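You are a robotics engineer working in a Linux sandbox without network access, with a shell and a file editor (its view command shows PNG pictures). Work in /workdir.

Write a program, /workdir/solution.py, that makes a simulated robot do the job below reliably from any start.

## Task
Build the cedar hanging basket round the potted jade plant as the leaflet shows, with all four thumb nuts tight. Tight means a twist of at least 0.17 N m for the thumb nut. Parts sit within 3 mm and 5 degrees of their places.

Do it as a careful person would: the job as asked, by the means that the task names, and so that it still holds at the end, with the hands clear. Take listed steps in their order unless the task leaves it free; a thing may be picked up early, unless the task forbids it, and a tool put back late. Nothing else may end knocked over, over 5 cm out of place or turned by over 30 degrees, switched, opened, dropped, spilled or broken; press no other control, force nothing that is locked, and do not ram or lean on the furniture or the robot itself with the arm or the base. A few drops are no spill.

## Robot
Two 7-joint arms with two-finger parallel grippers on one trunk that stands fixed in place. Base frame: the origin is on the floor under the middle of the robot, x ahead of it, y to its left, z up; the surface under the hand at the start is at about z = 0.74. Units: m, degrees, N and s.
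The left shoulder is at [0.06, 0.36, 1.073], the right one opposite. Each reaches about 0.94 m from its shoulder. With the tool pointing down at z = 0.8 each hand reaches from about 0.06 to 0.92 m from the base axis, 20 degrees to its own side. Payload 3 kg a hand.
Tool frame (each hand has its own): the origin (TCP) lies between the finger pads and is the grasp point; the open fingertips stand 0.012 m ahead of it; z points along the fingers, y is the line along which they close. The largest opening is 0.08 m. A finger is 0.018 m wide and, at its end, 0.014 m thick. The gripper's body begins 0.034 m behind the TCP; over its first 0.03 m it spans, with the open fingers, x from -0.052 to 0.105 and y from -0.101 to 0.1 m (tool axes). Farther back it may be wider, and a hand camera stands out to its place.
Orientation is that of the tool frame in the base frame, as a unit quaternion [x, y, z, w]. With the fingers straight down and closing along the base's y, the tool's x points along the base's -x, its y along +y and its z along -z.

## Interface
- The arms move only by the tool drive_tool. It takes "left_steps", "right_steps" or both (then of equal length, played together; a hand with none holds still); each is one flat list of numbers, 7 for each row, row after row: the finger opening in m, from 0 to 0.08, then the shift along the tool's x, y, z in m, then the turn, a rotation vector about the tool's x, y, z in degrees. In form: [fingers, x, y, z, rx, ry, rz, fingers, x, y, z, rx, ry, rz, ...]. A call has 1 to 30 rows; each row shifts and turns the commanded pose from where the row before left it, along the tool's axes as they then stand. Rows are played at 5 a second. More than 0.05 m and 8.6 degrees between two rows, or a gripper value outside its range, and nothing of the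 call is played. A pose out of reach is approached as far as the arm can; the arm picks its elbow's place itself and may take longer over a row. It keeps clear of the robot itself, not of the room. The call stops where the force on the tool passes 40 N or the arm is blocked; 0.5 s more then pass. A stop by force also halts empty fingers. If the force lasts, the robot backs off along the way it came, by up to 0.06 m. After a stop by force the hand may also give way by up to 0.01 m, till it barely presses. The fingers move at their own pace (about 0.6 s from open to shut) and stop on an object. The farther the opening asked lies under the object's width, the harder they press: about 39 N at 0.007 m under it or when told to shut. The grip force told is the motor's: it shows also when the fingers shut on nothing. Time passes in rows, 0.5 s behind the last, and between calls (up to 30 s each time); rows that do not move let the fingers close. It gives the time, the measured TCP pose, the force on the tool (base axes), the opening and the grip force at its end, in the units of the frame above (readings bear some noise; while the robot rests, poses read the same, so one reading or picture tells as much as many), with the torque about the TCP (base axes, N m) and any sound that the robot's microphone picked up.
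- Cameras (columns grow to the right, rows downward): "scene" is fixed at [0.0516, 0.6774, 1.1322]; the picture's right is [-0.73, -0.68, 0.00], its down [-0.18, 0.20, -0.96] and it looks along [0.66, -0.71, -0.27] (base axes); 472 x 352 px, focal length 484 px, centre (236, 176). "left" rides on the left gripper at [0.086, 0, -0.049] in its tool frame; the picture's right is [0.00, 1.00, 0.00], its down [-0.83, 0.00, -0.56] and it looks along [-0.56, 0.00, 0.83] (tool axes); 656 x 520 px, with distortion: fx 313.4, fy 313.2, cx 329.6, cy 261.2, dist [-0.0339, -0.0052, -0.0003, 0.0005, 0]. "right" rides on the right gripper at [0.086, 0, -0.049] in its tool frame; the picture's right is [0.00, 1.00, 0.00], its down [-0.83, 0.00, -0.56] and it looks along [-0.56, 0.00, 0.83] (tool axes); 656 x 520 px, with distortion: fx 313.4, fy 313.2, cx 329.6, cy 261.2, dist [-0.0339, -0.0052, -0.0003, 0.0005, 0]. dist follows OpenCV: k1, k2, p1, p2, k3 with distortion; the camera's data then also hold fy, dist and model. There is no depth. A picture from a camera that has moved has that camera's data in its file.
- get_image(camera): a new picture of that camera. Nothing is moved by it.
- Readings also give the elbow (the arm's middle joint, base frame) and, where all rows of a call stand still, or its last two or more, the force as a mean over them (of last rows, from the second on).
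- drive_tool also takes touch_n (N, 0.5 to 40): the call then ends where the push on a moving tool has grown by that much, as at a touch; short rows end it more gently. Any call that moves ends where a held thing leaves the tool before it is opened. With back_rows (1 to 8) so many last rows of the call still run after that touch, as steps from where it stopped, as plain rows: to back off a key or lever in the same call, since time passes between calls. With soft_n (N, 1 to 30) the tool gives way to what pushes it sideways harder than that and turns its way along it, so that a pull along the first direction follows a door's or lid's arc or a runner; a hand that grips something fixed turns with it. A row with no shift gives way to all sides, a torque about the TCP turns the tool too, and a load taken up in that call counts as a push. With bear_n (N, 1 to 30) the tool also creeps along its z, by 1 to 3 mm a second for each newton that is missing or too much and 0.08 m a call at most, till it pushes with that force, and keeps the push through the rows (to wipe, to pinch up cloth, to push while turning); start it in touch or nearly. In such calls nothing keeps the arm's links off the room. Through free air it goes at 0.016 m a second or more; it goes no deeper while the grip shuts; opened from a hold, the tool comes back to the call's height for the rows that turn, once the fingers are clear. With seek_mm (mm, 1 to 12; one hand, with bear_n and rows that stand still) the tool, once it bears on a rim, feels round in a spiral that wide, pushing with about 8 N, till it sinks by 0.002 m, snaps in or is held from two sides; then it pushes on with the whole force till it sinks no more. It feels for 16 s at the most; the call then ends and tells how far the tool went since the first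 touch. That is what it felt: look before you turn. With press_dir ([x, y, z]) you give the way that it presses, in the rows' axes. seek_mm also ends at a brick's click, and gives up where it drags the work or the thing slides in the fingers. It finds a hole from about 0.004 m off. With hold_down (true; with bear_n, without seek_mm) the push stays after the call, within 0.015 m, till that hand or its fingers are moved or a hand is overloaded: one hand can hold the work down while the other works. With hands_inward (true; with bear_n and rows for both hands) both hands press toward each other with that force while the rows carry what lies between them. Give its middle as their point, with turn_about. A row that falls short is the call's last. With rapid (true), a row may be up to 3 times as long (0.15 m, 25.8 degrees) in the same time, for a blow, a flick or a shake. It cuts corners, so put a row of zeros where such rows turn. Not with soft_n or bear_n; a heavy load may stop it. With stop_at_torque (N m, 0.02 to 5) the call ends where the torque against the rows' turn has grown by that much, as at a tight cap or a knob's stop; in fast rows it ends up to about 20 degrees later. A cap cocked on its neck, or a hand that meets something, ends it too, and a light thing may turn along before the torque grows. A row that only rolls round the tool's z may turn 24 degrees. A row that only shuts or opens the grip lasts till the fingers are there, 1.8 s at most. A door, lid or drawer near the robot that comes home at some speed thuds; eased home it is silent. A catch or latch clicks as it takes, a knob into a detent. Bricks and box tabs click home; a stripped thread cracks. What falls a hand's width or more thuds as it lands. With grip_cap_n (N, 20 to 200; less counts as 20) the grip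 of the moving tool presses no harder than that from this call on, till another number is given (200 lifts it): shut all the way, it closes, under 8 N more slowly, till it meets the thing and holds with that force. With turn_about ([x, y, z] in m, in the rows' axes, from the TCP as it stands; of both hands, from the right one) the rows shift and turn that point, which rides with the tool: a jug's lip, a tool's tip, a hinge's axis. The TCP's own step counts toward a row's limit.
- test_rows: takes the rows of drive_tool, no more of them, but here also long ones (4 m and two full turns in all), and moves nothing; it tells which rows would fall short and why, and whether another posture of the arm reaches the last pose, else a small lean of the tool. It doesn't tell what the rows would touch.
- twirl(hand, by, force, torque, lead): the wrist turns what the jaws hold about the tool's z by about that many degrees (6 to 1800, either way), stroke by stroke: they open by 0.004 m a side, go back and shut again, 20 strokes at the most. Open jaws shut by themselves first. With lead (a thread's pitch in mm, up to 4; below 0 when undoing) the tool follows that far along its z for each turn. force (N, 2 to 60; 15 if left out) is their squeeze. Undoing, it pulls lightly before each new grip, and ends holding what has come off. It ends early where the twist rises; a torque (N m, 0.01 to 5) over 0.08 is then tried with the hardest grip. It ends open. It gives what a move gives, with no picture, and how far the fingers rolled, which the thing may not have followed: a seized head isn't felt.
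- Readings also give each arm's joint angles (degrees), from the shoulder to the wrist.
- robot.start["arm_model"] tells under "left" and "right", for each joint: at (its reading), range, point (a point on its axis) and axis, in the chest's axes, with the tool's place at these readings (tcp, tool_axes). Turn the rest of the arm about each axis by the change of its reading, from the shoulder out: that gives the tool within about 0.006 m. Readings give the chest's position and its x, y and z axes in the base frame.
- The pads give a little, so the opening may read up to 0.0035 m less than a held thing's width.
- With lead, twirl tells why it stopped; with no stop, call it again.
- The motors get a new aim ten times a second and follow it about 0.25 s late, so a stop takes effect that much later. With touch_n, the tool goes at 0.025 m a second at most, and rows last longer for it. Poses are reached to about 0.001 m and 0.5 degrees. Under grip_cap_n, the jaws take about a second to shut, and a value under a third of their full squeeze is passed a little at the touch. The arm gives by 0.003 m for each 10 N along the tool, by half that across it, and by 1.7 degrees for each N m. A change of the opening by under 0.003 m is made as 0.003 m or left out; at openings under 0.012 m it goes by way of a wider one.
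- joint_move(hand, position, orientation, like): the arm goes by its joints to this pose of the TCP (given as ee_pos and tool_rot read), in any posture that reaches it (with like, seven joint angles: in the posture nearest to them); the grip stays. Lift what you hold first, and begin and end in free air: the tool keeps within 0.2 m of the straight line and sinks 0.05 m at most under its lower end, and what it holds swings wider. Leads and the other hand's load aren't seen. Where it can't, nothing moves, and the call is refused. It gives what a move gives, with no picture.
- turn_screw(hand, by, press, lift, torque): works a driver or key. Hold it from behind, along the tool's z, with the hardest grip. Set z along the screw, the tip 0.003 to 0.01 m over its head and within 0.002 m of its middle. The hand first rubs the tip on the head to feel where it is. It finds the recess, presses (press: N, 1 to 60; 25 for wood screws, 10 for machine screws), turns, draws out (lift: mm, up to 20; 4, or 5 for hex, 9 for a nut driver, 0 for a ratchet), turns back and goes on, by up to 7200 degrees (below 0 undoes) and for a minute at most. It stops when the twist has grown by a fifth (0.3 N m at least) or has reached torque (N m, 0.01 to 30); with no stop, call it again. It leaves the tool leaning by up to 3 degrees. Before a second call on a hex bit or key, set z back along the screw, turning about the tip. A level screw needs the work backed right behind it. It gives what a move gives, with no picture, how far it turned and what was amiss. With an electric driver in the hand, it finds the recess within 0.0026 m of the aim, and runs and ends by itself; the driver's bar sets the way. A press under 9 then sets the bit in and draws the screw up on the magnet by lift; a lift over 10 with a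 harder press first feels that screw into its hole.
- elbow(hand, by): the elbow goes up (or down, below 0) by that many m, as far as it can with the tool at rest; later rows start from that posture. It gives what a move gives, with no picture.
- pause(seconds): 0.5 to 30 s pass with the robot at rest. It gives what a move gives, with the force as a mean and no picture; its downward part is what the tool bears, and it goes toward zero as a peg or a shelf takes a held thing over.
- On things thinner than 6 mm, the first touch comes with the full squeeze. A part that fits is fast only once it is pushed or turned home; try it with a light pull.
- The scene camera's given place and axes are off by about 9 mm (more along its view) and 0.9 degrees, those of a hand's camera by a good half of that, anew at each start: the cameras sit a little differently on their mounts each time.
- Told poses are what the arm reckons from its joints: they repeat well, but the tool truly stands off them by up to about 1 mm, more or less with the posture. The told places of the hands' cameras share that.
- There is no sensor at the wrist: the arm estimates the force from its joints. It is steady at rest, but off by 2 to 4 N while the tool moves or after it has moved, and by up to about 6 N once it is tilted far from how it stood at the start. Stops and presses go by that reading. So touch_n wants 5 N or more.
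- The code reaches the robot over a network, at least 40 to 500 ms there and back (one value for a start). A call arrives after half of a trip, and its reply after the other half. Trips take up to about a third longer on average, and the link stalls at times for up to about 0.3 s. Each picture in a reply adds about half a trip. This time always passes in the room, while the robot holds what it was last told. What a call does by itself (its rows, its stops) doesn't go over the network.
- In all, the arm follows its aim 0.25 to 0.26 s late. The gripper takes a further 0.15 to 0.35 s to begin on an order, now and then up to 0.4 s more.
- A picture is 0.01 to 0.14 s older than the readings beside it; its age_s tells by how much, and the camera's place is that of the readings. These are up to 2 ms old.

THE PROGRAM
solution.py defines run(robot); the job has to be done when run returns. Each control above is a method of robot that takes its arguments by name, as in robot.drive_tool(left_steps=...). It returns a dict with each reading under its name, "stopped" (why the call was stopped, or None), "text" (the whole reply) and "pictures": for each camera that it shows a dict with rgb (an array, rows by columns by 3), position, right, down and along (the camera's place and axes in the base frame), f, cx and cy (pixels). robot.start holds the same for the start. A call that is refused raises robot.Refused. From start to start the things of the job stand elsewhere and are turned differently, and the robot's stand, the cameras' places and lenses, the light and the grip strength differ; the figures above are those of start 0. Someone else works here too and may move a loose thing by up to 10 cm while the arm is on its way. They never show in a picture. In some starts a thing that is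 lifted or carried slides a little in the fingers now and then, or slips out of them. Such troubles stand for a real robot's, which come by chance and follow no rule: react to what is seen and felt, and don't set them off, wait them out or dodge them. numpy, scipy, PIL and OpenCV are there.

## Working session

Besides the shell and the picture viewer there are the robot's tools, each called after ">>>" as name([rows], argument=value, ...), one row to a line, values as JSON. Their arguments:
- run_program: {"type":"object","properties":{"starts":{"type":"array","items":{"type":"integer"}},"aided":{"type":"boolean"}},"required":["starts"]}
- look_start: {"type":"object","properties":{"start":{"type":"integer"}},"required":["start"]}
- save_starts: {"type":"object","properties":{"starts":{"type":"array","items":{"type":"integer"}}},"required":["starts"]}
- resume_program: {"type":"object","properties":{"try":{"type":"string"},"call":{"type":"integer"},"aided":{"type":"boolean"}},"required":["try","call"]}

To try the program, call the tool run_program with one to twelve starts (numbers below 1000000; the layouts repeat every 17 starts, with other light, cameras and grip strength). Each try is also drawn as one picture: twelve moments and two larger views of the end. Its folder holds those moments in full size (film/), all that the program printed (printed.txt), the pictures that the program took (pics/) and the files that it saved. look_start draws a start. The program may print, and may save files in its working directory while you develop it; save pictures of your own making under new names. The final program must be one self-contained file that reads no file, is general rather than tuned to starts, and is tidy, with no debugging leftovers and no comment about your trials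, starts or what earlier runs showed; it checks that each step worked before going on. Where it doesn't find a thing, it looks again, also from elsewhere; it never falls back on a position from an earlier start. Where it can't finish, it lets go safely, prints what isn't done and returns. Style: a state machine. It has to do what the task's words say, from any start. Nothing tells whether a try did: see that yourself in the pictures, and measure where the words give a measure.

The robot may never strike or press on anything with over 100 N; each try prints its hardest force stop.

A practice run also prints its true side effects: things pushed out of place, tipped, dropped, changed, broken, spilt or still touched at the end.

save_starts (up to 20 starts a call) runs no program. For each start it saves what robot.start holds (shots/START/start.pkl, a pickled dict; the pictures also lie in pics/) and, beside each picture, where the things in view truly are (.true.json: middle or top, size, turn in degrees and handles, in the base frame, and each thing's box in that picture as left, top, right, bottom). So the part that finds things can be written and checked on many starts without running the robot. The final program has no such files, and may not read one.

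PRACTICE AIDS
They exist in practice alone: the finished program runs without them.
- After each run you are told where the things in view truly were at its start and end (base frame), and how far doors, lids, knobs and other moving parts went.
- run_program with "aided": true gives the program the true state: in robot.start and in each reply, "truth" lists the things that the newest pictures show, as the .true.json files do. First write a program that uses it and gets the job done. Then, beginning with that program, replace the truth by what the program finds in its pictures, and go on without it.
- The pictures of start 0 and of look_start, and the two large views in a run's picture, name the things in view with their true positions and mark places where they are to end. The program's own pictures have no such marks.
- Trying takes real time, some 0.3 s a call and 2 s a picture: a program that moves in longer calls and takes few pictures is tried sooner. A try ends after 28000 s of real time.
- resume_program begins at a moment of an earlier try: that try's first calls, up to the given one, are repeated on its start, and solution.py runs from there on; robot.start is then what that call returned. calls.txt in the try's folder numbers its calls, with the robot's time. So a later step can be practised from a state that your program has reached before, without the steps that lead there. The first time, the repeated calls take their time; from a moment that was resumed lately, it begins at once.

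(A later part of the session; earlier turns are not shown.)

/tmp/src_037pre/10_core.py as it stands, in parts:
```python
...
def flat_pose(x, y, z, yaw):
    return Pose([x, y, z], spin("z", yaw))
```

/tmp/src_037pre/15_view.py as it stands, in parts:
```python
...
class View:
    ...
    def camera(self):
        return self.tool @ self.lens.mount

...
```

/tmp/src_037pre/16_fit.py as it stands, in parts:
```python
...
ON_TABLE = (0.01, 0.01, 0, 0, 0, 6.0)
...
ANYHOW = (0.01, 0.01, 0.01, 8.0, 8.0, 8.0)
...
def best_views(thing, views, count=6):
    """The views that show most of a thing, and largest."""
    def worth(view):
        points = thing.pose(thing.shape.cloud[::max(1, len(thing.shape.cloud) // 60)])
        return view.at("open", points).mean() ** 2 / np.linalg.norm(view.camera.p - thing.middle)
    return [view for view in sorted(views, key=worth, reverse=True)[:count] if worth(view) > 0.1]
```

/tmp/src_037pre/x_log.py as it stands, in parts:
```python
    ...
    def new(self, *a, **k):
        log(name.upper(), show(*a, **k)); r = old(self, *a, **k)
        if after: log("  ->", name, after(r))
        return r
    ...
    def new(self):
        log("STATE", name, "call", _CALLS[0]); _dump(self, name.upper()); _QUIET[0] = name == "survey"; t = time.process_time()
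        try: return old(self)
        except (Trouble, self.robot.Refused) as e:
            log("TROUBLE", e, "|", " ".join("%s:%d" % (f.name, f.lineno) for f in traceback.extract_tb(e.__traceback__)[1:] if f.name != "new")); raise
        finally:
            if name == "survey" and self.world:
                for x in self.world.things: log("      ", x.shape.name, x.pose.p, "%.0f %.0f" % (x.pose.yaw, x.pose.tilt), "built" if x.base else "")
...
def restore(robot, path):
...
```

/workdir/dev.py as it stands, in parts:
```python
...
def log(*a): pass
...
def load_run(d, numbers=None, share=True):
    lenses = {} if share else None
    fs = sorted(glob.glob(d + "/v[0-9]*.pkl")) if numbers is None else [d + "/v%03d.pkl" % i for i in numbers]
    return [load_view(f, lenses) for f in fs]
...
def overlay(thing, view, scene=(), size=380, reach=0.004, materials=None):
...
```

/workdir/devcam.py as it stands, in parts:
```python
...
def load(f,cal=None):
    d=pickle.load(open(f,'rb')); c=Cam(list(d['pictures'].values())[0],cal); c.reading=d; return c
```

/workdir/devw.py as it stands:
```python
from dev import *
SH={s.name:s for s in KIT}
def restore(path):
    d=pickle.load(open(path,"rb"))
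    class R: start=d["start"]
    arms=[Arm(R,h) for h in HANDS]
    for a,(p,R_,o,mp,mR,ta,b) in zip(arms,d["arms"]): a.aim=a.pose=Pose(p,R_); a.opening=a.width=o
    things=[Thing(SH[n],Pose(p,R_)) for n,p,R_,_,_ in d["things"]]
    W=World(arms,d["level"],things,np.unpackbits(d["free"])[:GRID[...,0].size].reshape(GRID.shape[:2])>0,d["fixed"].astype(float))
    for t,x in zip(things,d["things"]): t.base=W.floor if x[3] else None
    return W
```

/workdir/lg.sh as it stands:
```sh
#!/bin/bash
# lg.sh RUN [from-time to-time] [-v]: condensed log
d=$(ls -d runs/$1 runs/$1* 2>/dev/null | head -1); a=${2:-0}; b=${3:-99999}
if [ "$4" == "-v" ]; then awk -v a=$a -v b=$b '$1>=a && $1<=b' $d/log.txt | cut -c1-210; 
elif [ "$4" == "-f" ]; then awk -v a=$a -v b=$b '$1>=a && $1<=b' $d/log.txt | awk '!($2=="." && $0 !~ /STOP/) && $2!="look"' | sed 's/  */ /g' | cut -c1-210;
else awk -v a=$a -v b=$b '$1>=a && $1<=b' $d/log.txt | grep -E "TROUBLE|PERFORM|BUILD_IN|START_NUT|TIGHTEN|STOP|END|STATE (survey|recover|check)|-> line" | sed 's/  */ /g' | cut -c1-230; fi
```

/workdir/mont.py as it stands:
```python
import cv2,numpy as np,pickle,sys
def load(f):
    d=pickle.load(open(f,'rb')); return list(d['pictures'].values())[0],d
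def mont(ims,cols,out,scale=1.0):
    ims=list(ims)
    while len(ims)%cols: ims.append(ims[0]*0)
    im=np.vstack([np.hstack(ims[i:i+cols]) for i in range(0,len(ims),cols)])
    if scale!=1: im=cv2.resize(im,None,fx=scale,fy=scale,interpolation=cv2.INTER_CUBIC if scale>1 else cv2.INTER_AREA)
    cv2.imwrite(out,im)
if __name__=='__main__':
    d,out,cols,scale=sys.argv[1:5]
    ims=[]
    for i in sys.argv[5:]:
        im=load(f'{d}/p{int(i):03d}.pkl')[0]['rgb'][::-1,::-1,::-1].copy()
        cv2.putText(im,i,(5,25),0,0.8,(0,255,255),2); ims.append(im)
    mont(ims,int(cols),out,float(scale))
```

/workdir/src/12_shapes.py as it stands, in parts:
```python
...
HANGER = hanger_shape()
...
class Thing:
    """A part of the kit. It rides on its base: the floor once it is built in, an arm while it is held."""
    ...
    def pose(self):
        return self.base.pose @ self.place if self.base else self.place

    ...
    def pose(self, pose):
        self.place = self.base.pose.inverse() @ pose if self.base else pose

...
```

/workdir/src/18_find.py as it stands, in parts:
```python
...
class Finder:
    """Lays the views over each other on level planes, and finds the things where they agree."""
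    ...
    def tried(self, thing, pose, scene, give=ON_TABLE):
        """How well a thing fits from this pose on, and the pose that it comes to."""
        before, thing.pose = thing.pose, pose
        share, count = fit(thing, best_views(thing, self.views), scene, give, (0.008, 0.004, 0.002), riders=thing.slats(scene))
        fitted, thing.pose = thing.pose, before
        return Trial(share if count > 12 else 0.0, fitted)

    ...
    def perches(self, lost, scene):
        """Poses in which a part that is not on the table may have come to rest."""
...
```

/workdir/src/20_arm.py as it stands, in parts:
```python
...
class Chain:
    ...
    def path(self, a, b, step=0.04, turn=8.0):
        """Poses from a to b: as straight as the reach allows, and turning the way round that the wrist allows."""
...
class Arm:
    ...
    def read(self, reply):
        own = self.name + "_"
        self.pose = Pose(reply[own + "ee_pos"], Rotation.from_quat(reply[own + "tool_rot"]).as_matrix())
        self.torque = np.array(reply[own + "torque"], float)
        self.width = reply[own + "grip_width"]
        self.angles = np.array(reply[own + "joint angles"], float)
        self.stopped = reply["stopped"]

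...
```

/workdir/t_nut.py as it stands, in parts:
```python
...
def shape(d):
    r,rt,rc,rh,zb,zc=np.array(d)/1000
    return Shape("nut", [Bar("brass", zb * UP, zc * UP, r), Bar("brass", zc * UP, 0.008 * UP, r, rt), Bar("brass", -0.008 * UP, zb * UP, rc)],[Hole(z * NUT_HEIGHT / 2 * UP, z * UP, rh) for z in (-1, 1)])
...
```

```bash
cd /workdir; ./lg.sh 040_start3007 | sed -n 1,200p | grep -v line_up | cut -c1-170 | tail -32 | head -18; t=$(grep TROUBLE runs/040_start3007/log.txt | sed -n 4p | awk '{print $1}'); ./lg.sh 040_start3007 $(python3 -c "print($t-22, $t)") -v | cut -c1-150
```

```text
 1054.7 STATE survey call 614
 1130.8 PERFORM left RAKE slat [0.8866 0.0841 0.7496] yaw 89 -> [0.7966 0.0858 0.7496] yaw 89 open 0.000
 1156.7 TROUBLE the slat is not where it should be | slats:2466 build:2462 perform:2113 rake:2136 reach_for:2064 locate:2013
 1156.7 STATE recover call 671
 1160.4 STATE survey call 673
 1232.4 PERFORM left RAKE slat [0.8864 0.084 0.7497] yaw 89 -> [0.7964 0.0859 0.7497] yaw 89 open 0.000
 1255.8 TROUBLE the slat is not where it should be | slats:2466 build:2462 perform:2113 rake:2136 reach_for:2064 locate:2013
 1255.8 STATE recover call 725
 1259.5 STATE survey call 727
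 1335.6 PERFORM left RAKE slat [0.8861 0.0841 0.7497] yaw 89 -> [0.7962 0.0858 0.7497] yaw 89 open 0.000
 1362.5 TROUBLE the slat is not where it should be | slats:2466 build:2462 perform:2113 rake:2136 reach_for:2064 locate:2013
 1362.5 STATE recover call 784
 1366.1 STATE survey call 786
 1441.8 PERFORM left RAKE slat [0.8862 0.0841 0.7498] yaw 89 -> [0.7963 0.0858 0.7498] yaw 89 open 0.000
 1465.6 TROUBLE the slat is not where it should be | slats:2466 build:2462 perform:2113 rake:2136 reach_for:2064 locate:2013
 1465.6 STATE recover call 841
 1469.3 STATE survey call 843
 1543.8 PERFORM left RAKE slat [0.8861 0.0841 0.7497] yaw 89 -> [0.7961 0.0858 0.7497] yaw 89 open 0.000
  820.4     . 485 l [ 0.6306 -0.005   0.8273] yaw 90.0 tilt 21.9 F [1.6 3.2 9.2] Tz -0.06 w 0.0195 g31 q [ 24  38   8 104  29  30  95] el 0.02   
  823.2     . 486 l [ 0.6301 -0.0057  0.8434] yaw 90.1 tilt 21.6 F [-1.   2.9 -0.5] Tz 0.17 w 0.0315 g0 q [ 24  36   7 105  29  31  96] el 0.02   
  824.8     . 487 l [ 0.6305 -0.0062  0.8838] yaw 90.0 tilt 21.6 F [ 1.2  1.7 -0.2] Tz -0.10 w 0.0315 g0 q [ 24  32   6 106  28  35  98] el 0.01   
  824.8   look 158 left
  824.8       fit floor [158] 0.82/336 by [0.9 0.5 0.1] [ 0.   0.  -0.3] ERR [-0.1 -1.2 -0.2] yaw -0.3 tilt 0.0/0
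  824.8       fit floor [158] 0.79/260 by [-0. -0. -0.] [ 0.  0. -0.] ERR [-0.1 -1.3 -0.2] yaw -0.4 tilt 0.0/0
  824.8       fit slat [158] 0.93/60 by [ 0.2 -0.   0.7] [-0.7 -0.1 -0.4] ERR [-0.3 -0.9 -0.1] yaw -0.2 tilt 0.8/0
  824.8       fit slat [158] 0.93/61 by [0.  0.  0.1] [-0. -0.  0.] ERR [-0.3 -0.9  0. ] yaw -0.2 tilt 0.8/0
  824.8 STATE slats call 488
  824.8 PERFORM left RAKE slat [0.8864 0.084  0.7496] yaw 89 -> [0.7964 0.0857 0.7496] yaw 89 open 0.000
  831.8     . 489 l [0.8474 0.1307 0.8643] yaw -126.7 tilt 40.1 F [-1.2  1.4 -1. ] Tz 0.15 w 0.0 g24 q [ 21  65   5  52 -50  62 -80] el 0.01   
  834.4     . 490 l [0.9018 0.1648 0.8594] yaw 179.5 tilt 45.0 F [ 0.6  2.9 -0.9] Tz -0.04 w 0.0 g24 q [   3   64   12   64  -63   14 -120] el 0.03   
  835.6     . 491 l [0.9014 0.1643 0.8594] yaw 179.5 tilt 44.9 F [-1.4  0.9  0.5] Tz 0.06 w 0.0 g24 q [   9   63    2   66  -49   10 -126] el 0.01   
  837.0     . 492 l [0.9035 0.1638 0.8306] yaw 178.9 tilt 45.3 F [-0.1  2.1  0.2] Tz -0.11 w 0.0 g24 q [  10   67    0   62  -50    9 -124] el 0.00   
  837.0   look 159 left
  837.0       fit slat [159] 1.00/34 by [-0.5 -0.2  0. ] [0.  0.  0.1] ERR [-0.1 -1.2 -0.4] yaw -0.0 tilt 0.0/0
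  837.0       fit slat [159] 1.00/34 by [0. 0. 0.] [ 0.  0. -0.] ERR [-0.1 -1.2 -0.4] yaw -0.0 tilt 0.0/0
  841.3     . 494 l [0.9027 0.1638 0.7705] yaw 179.1 tilt 44.8 F [ 0.9  1.1 -0.5] Tz -0.02 w 0.0 g24 q [  10   77    0   53  -49    9 -124] el 0.00   
  841.3   look 160 left
  841.3       fit slat [160] 1.00/9 by [ 0.1 -0.  -0. ] [ 0.  0. -0.] ERR [ 0.  -1.2 -0.4] yaw -0.1 tilt 0.0/0
  841.3 TROUBLE the slat is not where it should be | slats:2466 build:2462 perform:2113 rake:2136 reach_for:2064 locate:2013
  841.3 STATE recover call 495
```

```bash
cd /workdir && t=$(grep TROUBLE runs/040_start3003/log.txt | sed -n 3p | awk '{print $1}'); ./lg.sh 040_start3003 $(python3 -c "print($t-28, $t+14)") -v | grep -v "^ *[0-9.]* *\(nut\|floor\|hanger\|plant\)" | cut -c1-170 | tail -42
```

```text
  558.3     . 285 r [ 0.6319 -0.063   0.856 ] yaw -94.6 tilt 19.6 F [-0.4 -2.2  0. ] Tz 0.17 w 0.0325 g0 q [ 28  30  -3 112  36  32  91] el 0.01   
  558.3   look 94 right
  558.3       fit slat [94] 1.00/70 by [ 0.  -0.1  0.2] [ 0.4 -0.1 -0. ] ERR [-0.6  0.6  0.6] yaw 0.2 tilt 4.8/4
  558.3       fit slat [94] 1.00/70 by [ 0. -0.  0.] [-0.  -0.1 -0. ] ERR [-0.5  0.6  0.6] yaw 0.2 tilt 4.8/4
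  558.3       fit slat [94] 1.00/71 by [-0.  0.  0.] [0.  0.1 0. ] ERR [-0.5  0.6  0.6] yaw 0.2 tilt 4.8/4
  562.8     . 287 r [ 0.6316 -0.0628  0.7965] yaw -94.8 tilt 20.0 F [ 0.5 -1.9  0.9] Tz 0.26 w 0.0325 g0 q [ 26  38   0 110  39  27  87] el 0.00   
  562.8   look 95 right
  562.8       fit slat [95] 0.93/41 by [ 0.  -0.1 -0.8] [-0.3 -0.   0. ] ERR [-0.5  0.5 -0.2] yaw 0.2 tilt 4.5/4
  562.8       fit slat [94, 95] 0.97/113 by [-0.   0.   0.2] [-0.1  0.2  0. ] ERR [-0.6  0.5 -0.1] yaw 0.2 tilt 4.4/4
  564.9     . 289 r [ 0.6316 -0.0628  0.7965] yaw -94.7 tilt 19.9 F [ 0.9 -1.9  0.9] Tz 0.24 w 0.0192 g39 q [ 26  38   0 110  39  27  87] el 0.00   
  567.3     . 290 r [ 0.6318 -0.0632  0.8162] yaw -94.7 tilt 20.0 F [-0.4 -1.3 -3.5] Tz -0.01 w 0.0192 g39 q [ 27  35  -1 111  38  28  88] el 0.00   
  567.3   look 96 right
  567.3       fit slat held 0.80/25 by [ 0.1 -0.1  0.1] [-0.6  0.1  0.1] ERR [-0.4  0.1  0.7] yaw 0.3 tilt 4.5/4
  567.3       fit slat held 0.71/28 by [0.7 1.  2.5] [ 2.7 -0.6  0.3] ERR [ 0.3  1.1 -4.8] yaw 0.6 tilt 7.9/4
  567.3       fit slat held 0.59/34 by [1.7 2.5 4.5] [ 6.6 -1.9  0.6] ERR [  1.2   2.6 -10.9] yaw 1.0 tilt 11.9/4
  571.2     . 292 r [ 0.7505 -0.1752  0.8983] yaw -95.3 tilt 15.5 F [-1.9 -0.6 -2.1] Tz -0.01 w 0.0192 g39 q [20 39 -9 90 27 51 91] el 0.02   
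  573.4     . 293 r [ 0.7509 -0.1766  0.7843] yaw -94.5 tilt 15.7 F [-4.5 -1.8 13.4] Tz 0.05 w 0.0258 g39 q [18 51 -6 87 30 43 86] el 0.02   
  573.4   look 97 right
  573.4       fit slat held 0.36/42 by [ 1.1 -4.2  5.3] [ 6.3 -0.9  0.5] ERR [ 0.6 -3.1  0.4] yaw 0.3 tilt 6.5/30
  573.4       fit slat held 0.27/55 by [0.5 1.1 2. ] [ 2.5 -0.4 -2.8] ERR [  0.1   2.3 -10.9] yaw -3.1 tilt 2.8/30
  573.4       fit slat held 0.11/93 by [ 1.1 -2.9  3.5] [21.2 -3.1  0.3] ERR [  0.6  -1.7 -17.3] yaw 0.4 tilt 21.6/30
  575.1     . 295 r [ 0.7536 -0.1756  0.7803] yaw -95.0 tilt 10.7 F [-2.9  0.9  0.8] Tz 0.26 w 0.0268 g39 q [ 21  52 -10  85  26  44  91] el 0.03 STOP stopped in row 3 (r
  575.1 TROUBLE the right hand was stopped: stopped in row 3 (right hand): the force on the tool passed its limit at 45 N (the readings are from after the stop); the comm
  575.1 STATE recover call 295
  576.4     . 296 r [ 0.7548 -0.1752  0.7801] yaw -94.8 tilt 11.0 F [-1.2 -1.7  4. ] Tz 0.36 w 0.0266 g39 q [ 21  52 -10  84  27  44  91] el 0.03   
  576.4   look 98 right
  576.4       fit slat held 0.35/37 by [0.9 1.2 2.8] [2.8 0.7 0.6] ERR [ 1.4 -1.6 -0.3] yaw 0.4 tilt 4.6/36
  576.4       fit slat held 0.27/44 by [1.7 2.4 5.7] [ 5.8 -0.3  0.8] ERR [ 2.2 -0.4 -5.4] yaw 0.7 tilt 7.6/36
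  576.4       fit slat held 0.24/50 by [2.1 2.  7.9] [ 9.3 -2.1  0.8] ERR [  2.6  -0.9 -11.2] yaw 0.8 tilt 11.3/36
  576.4 PUT_AWAY 
  576.4 TROUBLE there is no room to put the slat down | recover:2495 free:2330 put_away:2342
  576.4 STATE recover call 297
  578.5     . 298 r [ 0.7548 -0.1752  0.7801] yaw -94.8 tilt 11.0 F [ 1.3 -1.1  2.4] Tz 0.35 w 0.0266 g39 q [ 21  52 -10  84  27  44  91] el 0.03   
  578.5   look 99 right
  578.5       fit slat held 0.35/37 by [ 0.1 -1.1  0. ] [-0.2  0.2  0.2] ERR [ 2.5 -2.6 -0.2] yaw 0.5 tilt 4.5/36
  578.5       fit slat held 0.30/43 by [1.  1.2 3.4] [2.7 0.2 0.6] ERR [ 3.4 -0.4 -4.9] yaw 0.9 tilt 7.3/36
  578.5       fit slat held 0.30/47 by [1.7 1.2 7.3] [ 5.3 -1.3  0.7] ERR [ 4.1 -0.4 -9. ] yaw 1.2 tilt 9.9/36
  580.2     . 300 r [ 0.7544 -0.1754  0.7803] yaw -95.0 tilt 11.1 F [-0.8 -0.7  2.8] Tz 0.16 w 0.0266 g39 q [ 21  52 -10  84  27  44  91] el 0.03 STOP stopped in row 2 (r
  582.4     . 301 r [ 0.7533 -0.1752  0.7993] yaw -94.8 tilt 10.7 F [-0.6 -0.6  0. ] Tz 0.12 w 0.0346 g0 q [ 22  50 -10  86  26  44  91] el 0.03   
  584.2     . 302 r [ 0.7534 -0.1751  0.8394] yaw -94.8 tilt 10.7 F [ 0.1 -1.1  0.9] Tz 0.18 w 0.0346 g0 q [ 22  46 -11  87  25  47  92] el 0.03   
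  584.2 STATE survey call 302
  585.5     . 303 r [ 0.7534 -0.1751  0.8397] yaw -94.8 tilt 10.7 F [-0.3 -1.3  0.2] Tz 0.02 w 0.0346 g0 q [15 45 -2 88 16 46 97] el 0.01   
```

```bash
cd /workdir && python3 dev.py 040_start3003 3 0.6 96 97 98 >/dev/null; grep -B1 -A16 "STATE survey call" runs/040_start3003/log.txt | head -0; awk '$1>470 && $1<560 && $2 ~ /^(floor|slat|plant|hanger|nut|PERFORM)$/' runs/040_start3003/log.txt | cut -c1-160
```

```text
  533.5        floor [ 0.5513 -0.0594  0.7404] -95 0 
  533.5        slat [ 0.4722 -0.0522  0.7824] 85 0 built
  533.5        plant [ 0.5737 -0.3     0.7407] 83 0 
  533.5        hanger [ 0.8003 -0.4569  0.7407] 101 0 
  533.5        slat [0.5998 0.2408 0.7507] 96 0 
  533.5        slat [0.6742 0.1871 0.7507] 81 0 
  533.5        slat [0.7901 0.1182 0.7507] 86 0 
  533.5        slat [0.8363 0.1783 0.7507] 90 0 
  533.5        nut [ 0.4198 -0.2103  0.7487] 0 0 
  533.5        nut [ 0.5986 -0.4023  0.7487] -0 0 
  533.5        nut [0.5461 0.1592 0.7487] -0 0 
  533.5        nut [ 0.39   -0.1497  0.7487] -0 0 
  533.5        slat [ 0.6314 -0.0663  0.7894] 85 4 
  533.5 PERFORM right CARRY slat [ 0.6314 -0.0663  0.7894] yaw 85 -> [ 0.75   -0.18    0.7507] yaw 85 open 0.032
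```

View /workdir/v/m.png

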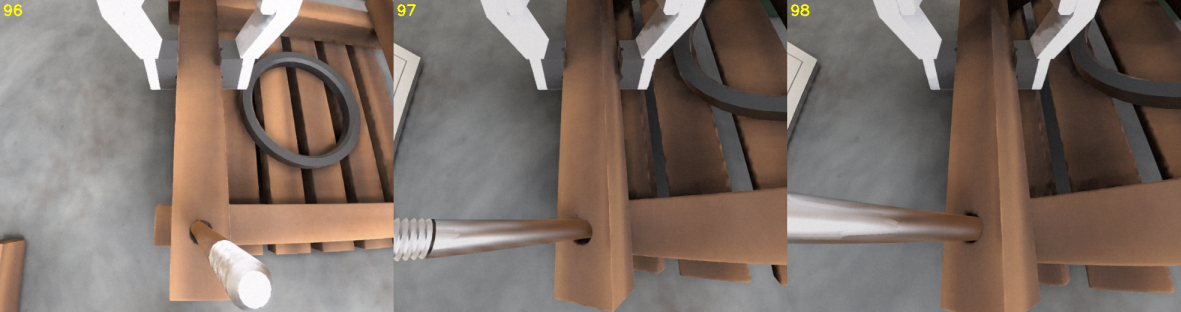

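```bash
cd /workdir && for s in 3000 3001 3002 3003 3004 3005; do echo == $s; awk '/PERFORM|BUILD_IN|START_NUT/{m=$2" "$5} $2=="."{prev=cur; cur=$1" "$4" "$5$6" "$7" "$8" "$9} /FORCED/ && /TROUBLE/ && m ~ /plant|hanger/ {print m, "|", prev, "|", cur}' runs/040_start$s/log.txt; grep "floor \[" runs/040_start$s/log.txt | grep -v fit | tail -1; done; python3 - <<'EOF'
from PIL import Image
ims=[]
for s in (3000,3001,3002,3004,3005):
    im=Image.open(f'/workdir/runs/040_start{s}/film.png').convert('RGB')
    import glob
    f=sorted(glob.glob(f'/workdir/runs/040_start{s}/film/*'))
    print(s,len(f),f[-1],Image.open(f[-1]).size)
    ims.append(Image.open([x for x in f][-1]).convert('RGB'))
W=Image.new('RGB',(3*480,2*360))
for i,im in enumerate(ims): W.paste(im.resize((480,360)),(480*(i%3),360*(i//3)))
W.save('/workdir/v/m.png')
EOF
```

```text
== 3000
BUILD_IN plant | 1018.9 r [0.5502 -0.0589 0.9918] yaw | 1022.5 r [0.5504 -0.0588 0.9813] yaw
BUILD_IN plant | 1196.1 l [0.41950.2094 0.9146] yaw -4.0 | 1203.2 l [0.551 -0.0589 0.9927] yaw
PERFORM plant | 1324.0 l [0.5506 -0.0587 0.9275] yaw | 1326.8 l [0.5508 -0.0586 0.974 ]
PERFORM plant | 1442.4 r [0.42090.2103 0.9155] yaw 11.3 | 1446.3 r [0.4210.2097 0.8766] yaw 11.3
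BUILD_IN hanger | 1646.3 r [0.5421 -0.1305 1.1674] yaw | 1649.3 r [0.549 -0.0607 1.1683] yaw
 1875.6        floor [ 0.5494 -0.0595  0.7398] -95 0 
== 3001
BUILD_IN plant | 770.7 r [0.5158 -0.2924 0.9134] yaw | 773.7 r [0.532 -0.268 0.9137] yaw
  954.5        floor [ 0.5492 -0.0586  0.7396] -96 0 
== 3002
BUILD_IN plant | 1155.4 r [0.5686 -0.1225 0.9912] yaw | 1158.9 r [0.5684 -0.1231 0.9804] yaw
BUILD_IN plant | 1328.6 l [0.48120.1548 0.9138] yaw -93.9 | 1334.5 l [0.5672 -0.1243 0.9902] yaw
 1536.9        floor [ 0.5685 -0.1239  0.74  ] -0 0 
== 3003
PERFORM plant | 703.9 r [0.5489 -0.3228 0.9158] yaw | 706.8 r [0.5485 -0.3228 1.0052] yaw
BUILD_IN plant | 1253.5 r [0.4815 -0.3896 0.9145] yaw | 1257.6 r [0.5541 -0.2688 0.9147] yaw
BUILD_IN hanger | 1407.5 r [0.8005 -0.4566 1.0191] yaw | 1412.2 r [0.7078 -0.3867 1.0194] yaw
 2051.1        floor [ 0.5714 -0.0596  0.7397] -94 0 
== 3004
PERFORM plant | 109.1 r [0.5403 -0.4194 0.9138] yaw | 112.8 r [0.541 -0.4205 0.875 ]
BUILD_IN plant | 1048.5 r [0.5395 -0.4205 0.915 ] | 1054.6 r [0.5277 -0.1742 0.9856] yaw
 1251.4        floor [ 0.5295 -0.1386  0.7397] -94 0 
== 3005
BUILD_IN plant | 1548.1 r [0.5318 -0.1147 0.9835] yaw | 1551.3 r [0.5301 -0.0815 0.9897] yaw
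BUILD_IN hanger | 1794.9 r [0.5284 -0.1526 1.1675] yaw | 1798.0 r [0.5299 -0.0828 1.1678] yaw
 2048.2        floor [ 0.5295 -0.0813  0.7395] 90 0 
3000 12 /workdir/runs/040_start3000/film/11_1897s.png (640, 400)
3001 12 /workdir/runs/040_start3001/film/11_968s.png (640, 400)
3002 12 /workdir/runs/040_start3002/film/11_1551s.png (640, 400)
3004 12 /workdir/runs/040_start3004/film/11_1271s.png (640, 400)
3005 12 /workdir/runs/040_start3005/film/11_2070s.png (640, 400)
```

View /workdir/v/m.png

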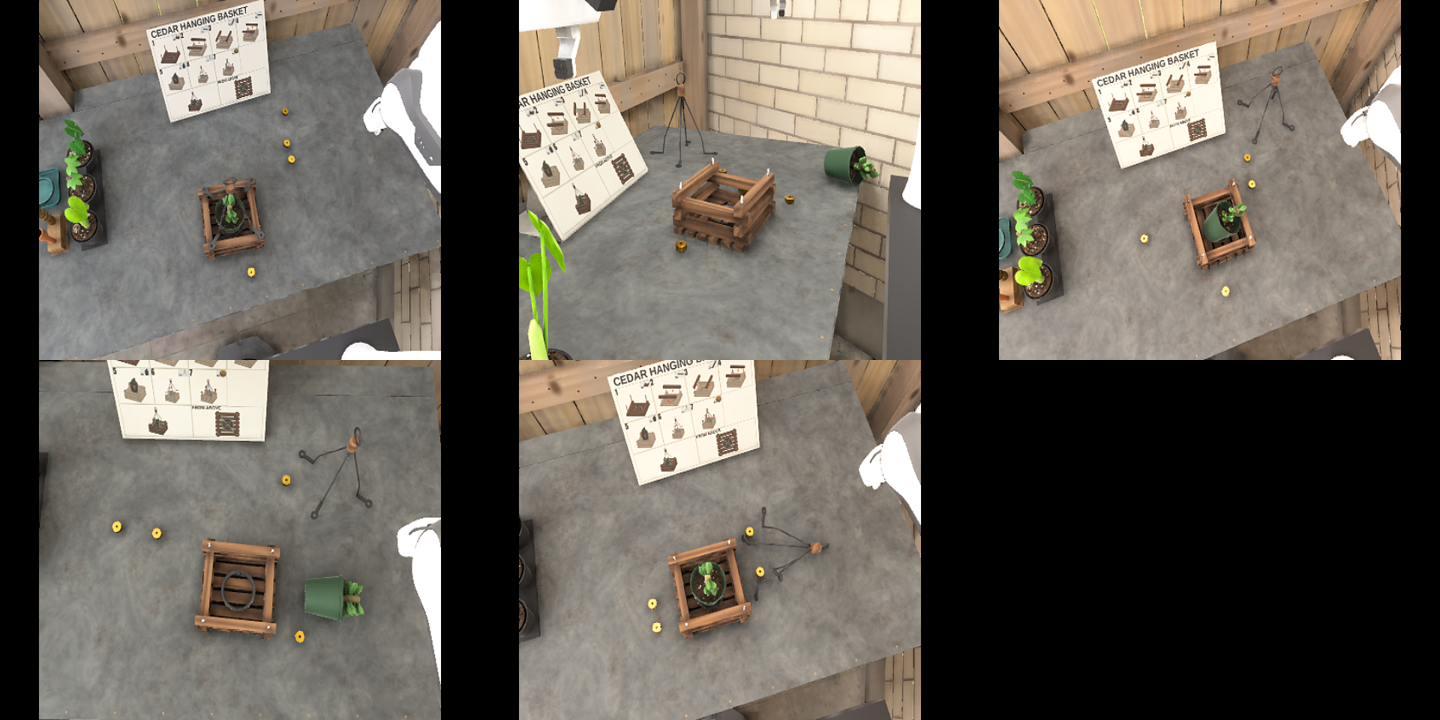

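```bash
cd /workdir && sed -n 1,60p dev.py | cut -c1-200; cat > /tmp/tall.py <<'EOF'
import sys; sys.path.insert(0,'/workdir')
from devw import *
import glob, re, time
CASES={'2045':('037_start2045','plant'),'3000':('040_start3000','hanger'),'3001':('040_start3001','plant'),'3002':('040_start3002','plant'),'3004':('040_start3004','plant'),'3005':('040_start3005','hanger')}
def surveys(run):
    L=open(f'/workdir/runs/{run}/log.txt').read().split('\n'); out=[]; cur=None
    for l in L:
        if 'STATE survey' in l: cur=(int(l.split()[-1]),[])
        elif 'STATE' in l: cur=None
        elif cur and re.search(r'look \d+',l): cur[1].append(int(l.split()[2]))
        elif cur and 'not found' in l: out.append(cur)
    return out
if __name__=='__main__':
    for k,(run,sh) in CASES.items():
        S=surveys(run); print(k,[(c,v[0],v[-1]) for c,v in S])
        for n in S[0][1]:
            d=pickle.load(open(f'/workdir/runs/{run}/v{n:03d}.pkl','rb'))
            T=[t for t in d['truth'] or [] if sh in t['name']]
            if T: print('   ',{a:b for a,b in T[0].items() if a not in('box',)}); break
EOF
python3 /tmp/tall.py
```

```text
import sys, glob, pickle, json, os, re
import numpy as np, cv2
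exec("".join(open(f).read() for f in sorted(glob.glob("/workdir/src/[0-9]*.py"))))
np.set_printoptions(precision=4, suppress=True, linewidth=200)
from mont import mont
def log(*a): pass
def load_view(f, lenses=None):
    d = pickle.load(open(f, "rb")); pic = dict(d["picture"]); pic["rgb"] = cv2.imdecode(pic["rgb"], 1)
    lens = None if lenses is None else lenses.get(d["hand"])
    if lens is None:
        lens = Lens.__new__(Lens); lens.mount = Pose(d["lens"][0], d["lens"][1]); lens.told_axes = d["lens"][2]; lens.balance = d["lens"][3]
        if lenses is not None: lenses[d["hand"]] = lens
    v = View(pic, Pose(d["p"], d["R"]), d["width"], lens); v.hand = d["hand"]; v.truth = d["truth"]; v.clock = d["clock"]; v.number = int(f[-7:-4])
    v.world = [Thing({s.name: s for s in (FLOOR, SLAT, NUT, PLANT, HANGER)}[n], Pose(p, R)) for n, p, R in d.get("world", [])]
    v.load = [v.world[i] for i in d.get("held", [])]; v.held = [Thing(t.shape, t.pose) for t in v.load]
    for t in v.world:
        fl = next(x for x in v.world if x.shape is FLOOR)
        if t is not fl and t not in v.load and any((fl.pose.inverse() @ t.pose).gap(s)[0] < 0.004 for s in SEATS[t.shape]): t.rest_on(fl)
    return v
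def rundir(n, start=None):
    return sorted(glob.glob("/workdir/runs/%03d_start%s" % (n, "*" if start is None else start)))[0]
def load_run(d, numbers=None, share=True):
    lenses = {} if share else None
    fs = sorted(glob.glob(d + "/v[0-9]*.pkl")) if numbers is None else [d + "/v%03d.pkl" % i for i in numbers]
    return [load_view(f, lenses) for f in fs]
def upright(v, label=True):
    im = v.rgb[::-1, ::-1, ::-1].copy()
    if label: cv2.putText(im, str(v.number), (5, 25), 0, 0.8, (0, 255, 255), 2)
    return im
def overlay(thing, view, scene=(), size=380, reach=0.004, materials=None):
    e = Edges(thing, view, scene, reach, materials, thing.pose.p)
    px = view.project(thing.cloud); lo, hi = px.min(0), px.max(0); c = (lo + hi) / 2; h = min((hi - lo).max() / 2 + 8, 330); k = size / (2 * h)
    M = np.array([[-k, 0, size / 2 + k * c[0]], [0, -k, size / 2 + k * c[1]]])
    im = cv2.warpAffine(view.rgb[..., ::-1].copy(), M, (size, size), flags=cv2.INTER_CUBIC)
    for p, n, s in zip(e.pixels, e.normals, e.shift):
        a = M @ np.r_[p, 1]
        if np.isfinite(s):
            b = M @ np.r_[p + n * s, 1]; cv2.line(im, tuple((a * 16).astype(int)), tuple((b * 16).astype(int)), (0, 255, 255), 1, cv2.LINE_AA, 4)
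        cv2.circle(im, tuple((a * 16).astype(int)), 16, (255, 255, 0) if np.isfinite(s) else (0, 0, 255), -1, cv2.LINE_AA, 4)
    cv2.putText(im, str(view.number), (5, 20), 0, 0.6, (0, 255, 255), 1)
    return im
class FakeRobot:
    def __init__(self, n=0): self.start = pickle.load(open("/workdir/shots/%d/start.pkl" % n, "rb"))
if __name__ == "__main__":
    d, cols, scale = sys.argv[1:4]
    d = d if "/" in d else glob.glob("/workdir/runs/%s*" % d)[0]
    mont([upright(v) for v in load_run(d, [int(i) for i in sys.argv[4:]])], int(cols), "/workdir/v/m.png", float(scale))
2045 [(245, 68, 85), (293, 86, 103), (346, 104, 121), (397, 122, 139), (451, 140, 157)]
3000 [(844, 265, 282), (898, 283, 300)]
    {'name': 'basket hanger', 'centre': [0.547, -0.065, 0.969], 'size': [0.181, 0.181, 0.243], 'yaw': 86.0, 'tilt': 0, 'foot_top_z': [0.847, 1.09]}
3001 [(456, 147, 164), (507, 165, 182)]
    {'name': 'potted jade plant', 'centre': [0.271, -0.394, 0.787], 'size': [0.1, 0.1, 0.156], 'yaw': 77.0, 'tilt': 81, 'foot_top_z': [0.707, 0.868]}
3002 [(694, 221, 238), (745, 239, 256)]
    {'name': 'potted jade plant', 'centre': [0.562, -0.146, 0.831], 'size': [0.1, 0.1, 0.156], 'yaw': 10.0, 'tilt': 39, 'foot_top_z': [0.733, 0.929]}
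3004 [(571, 186, 203), (626, 204, 221)]
    {'name': 'potted jade plant', 'centre': [0.513, -0.394, 0.787], 'size': [0.1, 0.1, 0.156], 'yaw': -95.0, 'tilt': 81, 'foot_top_z': [0.726, 0.849]}
3005 [(868, 262, 279), (930, 280, 297)]
    {'name': 'basket hanger', 'centre': [0.557, -0.353, 0.79], 'size': [0.181, 0.181, 0.243], 'yaw': -92.0, 'tilt': 108, 'foot_top_z': [0.666, 0.913]}
```

```bash
cd /workdir && cat >> /tmp/tall.py <<'EOF'
def case(k, which=0):
    run, sh = CASES[k]; call, ns = surveys(run)[which]
    views = load_run(f'/workdir/runs/{run}', ns); W = restore(f'/workdir/runs/{run}/s{call:04d}.pkl')
    lost = next(t for t in W.things if t.shape.name == sh)
    T = [t for v in views for t in v.truth or [] if sh in t['name']]
    return views, W, lost, (T[0] if T else None)
EOF
cat > /tmp/t1.py <<'EOF'
import sys; sys.path.insert(0,'/tmp')
from tall import *
views,W,lost,T=case('3000')
scene=[t for t in W.things if t is not lost]
print(lost.pose.p, lost.pose.yaw, [v.camera.p[2].round(2) for v in views])
F=Finder(views,W.level)
h=Thing(HANGER,flat_pose(0.547,-0.065,0.847,86))
print(F.tried(h,h.pose,scene,ANYHOW).share, F.tried(h,h.pose,scene,ON_TABLE).share)
r=sorted([F.tried(Thing(HANGER,p),p,scene,ANYHOW) for p in F.perches(lost,scene)],key=lambda t:-t.share)
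for t in r[:4]: print(t.share,t.pose.p,t.pose.yaw,t.pose.tilt)
mont([overlay(h,v,scene) for v in best_views(h,views)],3,'/workdir/v/m.png',1.0)
EOF
python3 /tmp/t1.py
```

```text
[ 0.5498 -0.0599  0.9348] 85.59885727730122 [np.float64(1.33), np.float64(1.32), np.float64(1.27), np.float64(1.26), np.float64(1.27), np.float64(1.29), np.float64(1.27), np.float64(1.36), np.float64(1.32), np.float64(1.33), np.float64(1.33), np.float64(1.33), np.float64(1.27), np.float64(1.26), np.float64(1.27), np.float64(1.28), np.float64(1.27), np.float64(1.35)]
0.41044776119402987 0.4012629161882893
0.2866168868466399 [ 0.5486 -0.0683  0.8408] -94.63019087701012 0.5276751268317164
0.285140562248996 [ 0.5487 -0.0685  0.8409] -94.65087571238706 0.44101049024203737
0.27736389684813756 [ 0.5424 -0.0623  0.8429] -92.72860323845082 2.448000261278424
0.27638483965014576 [ 0.544  -0.0656  0.8413] 85.21821853193345 0.9115842171190819
```

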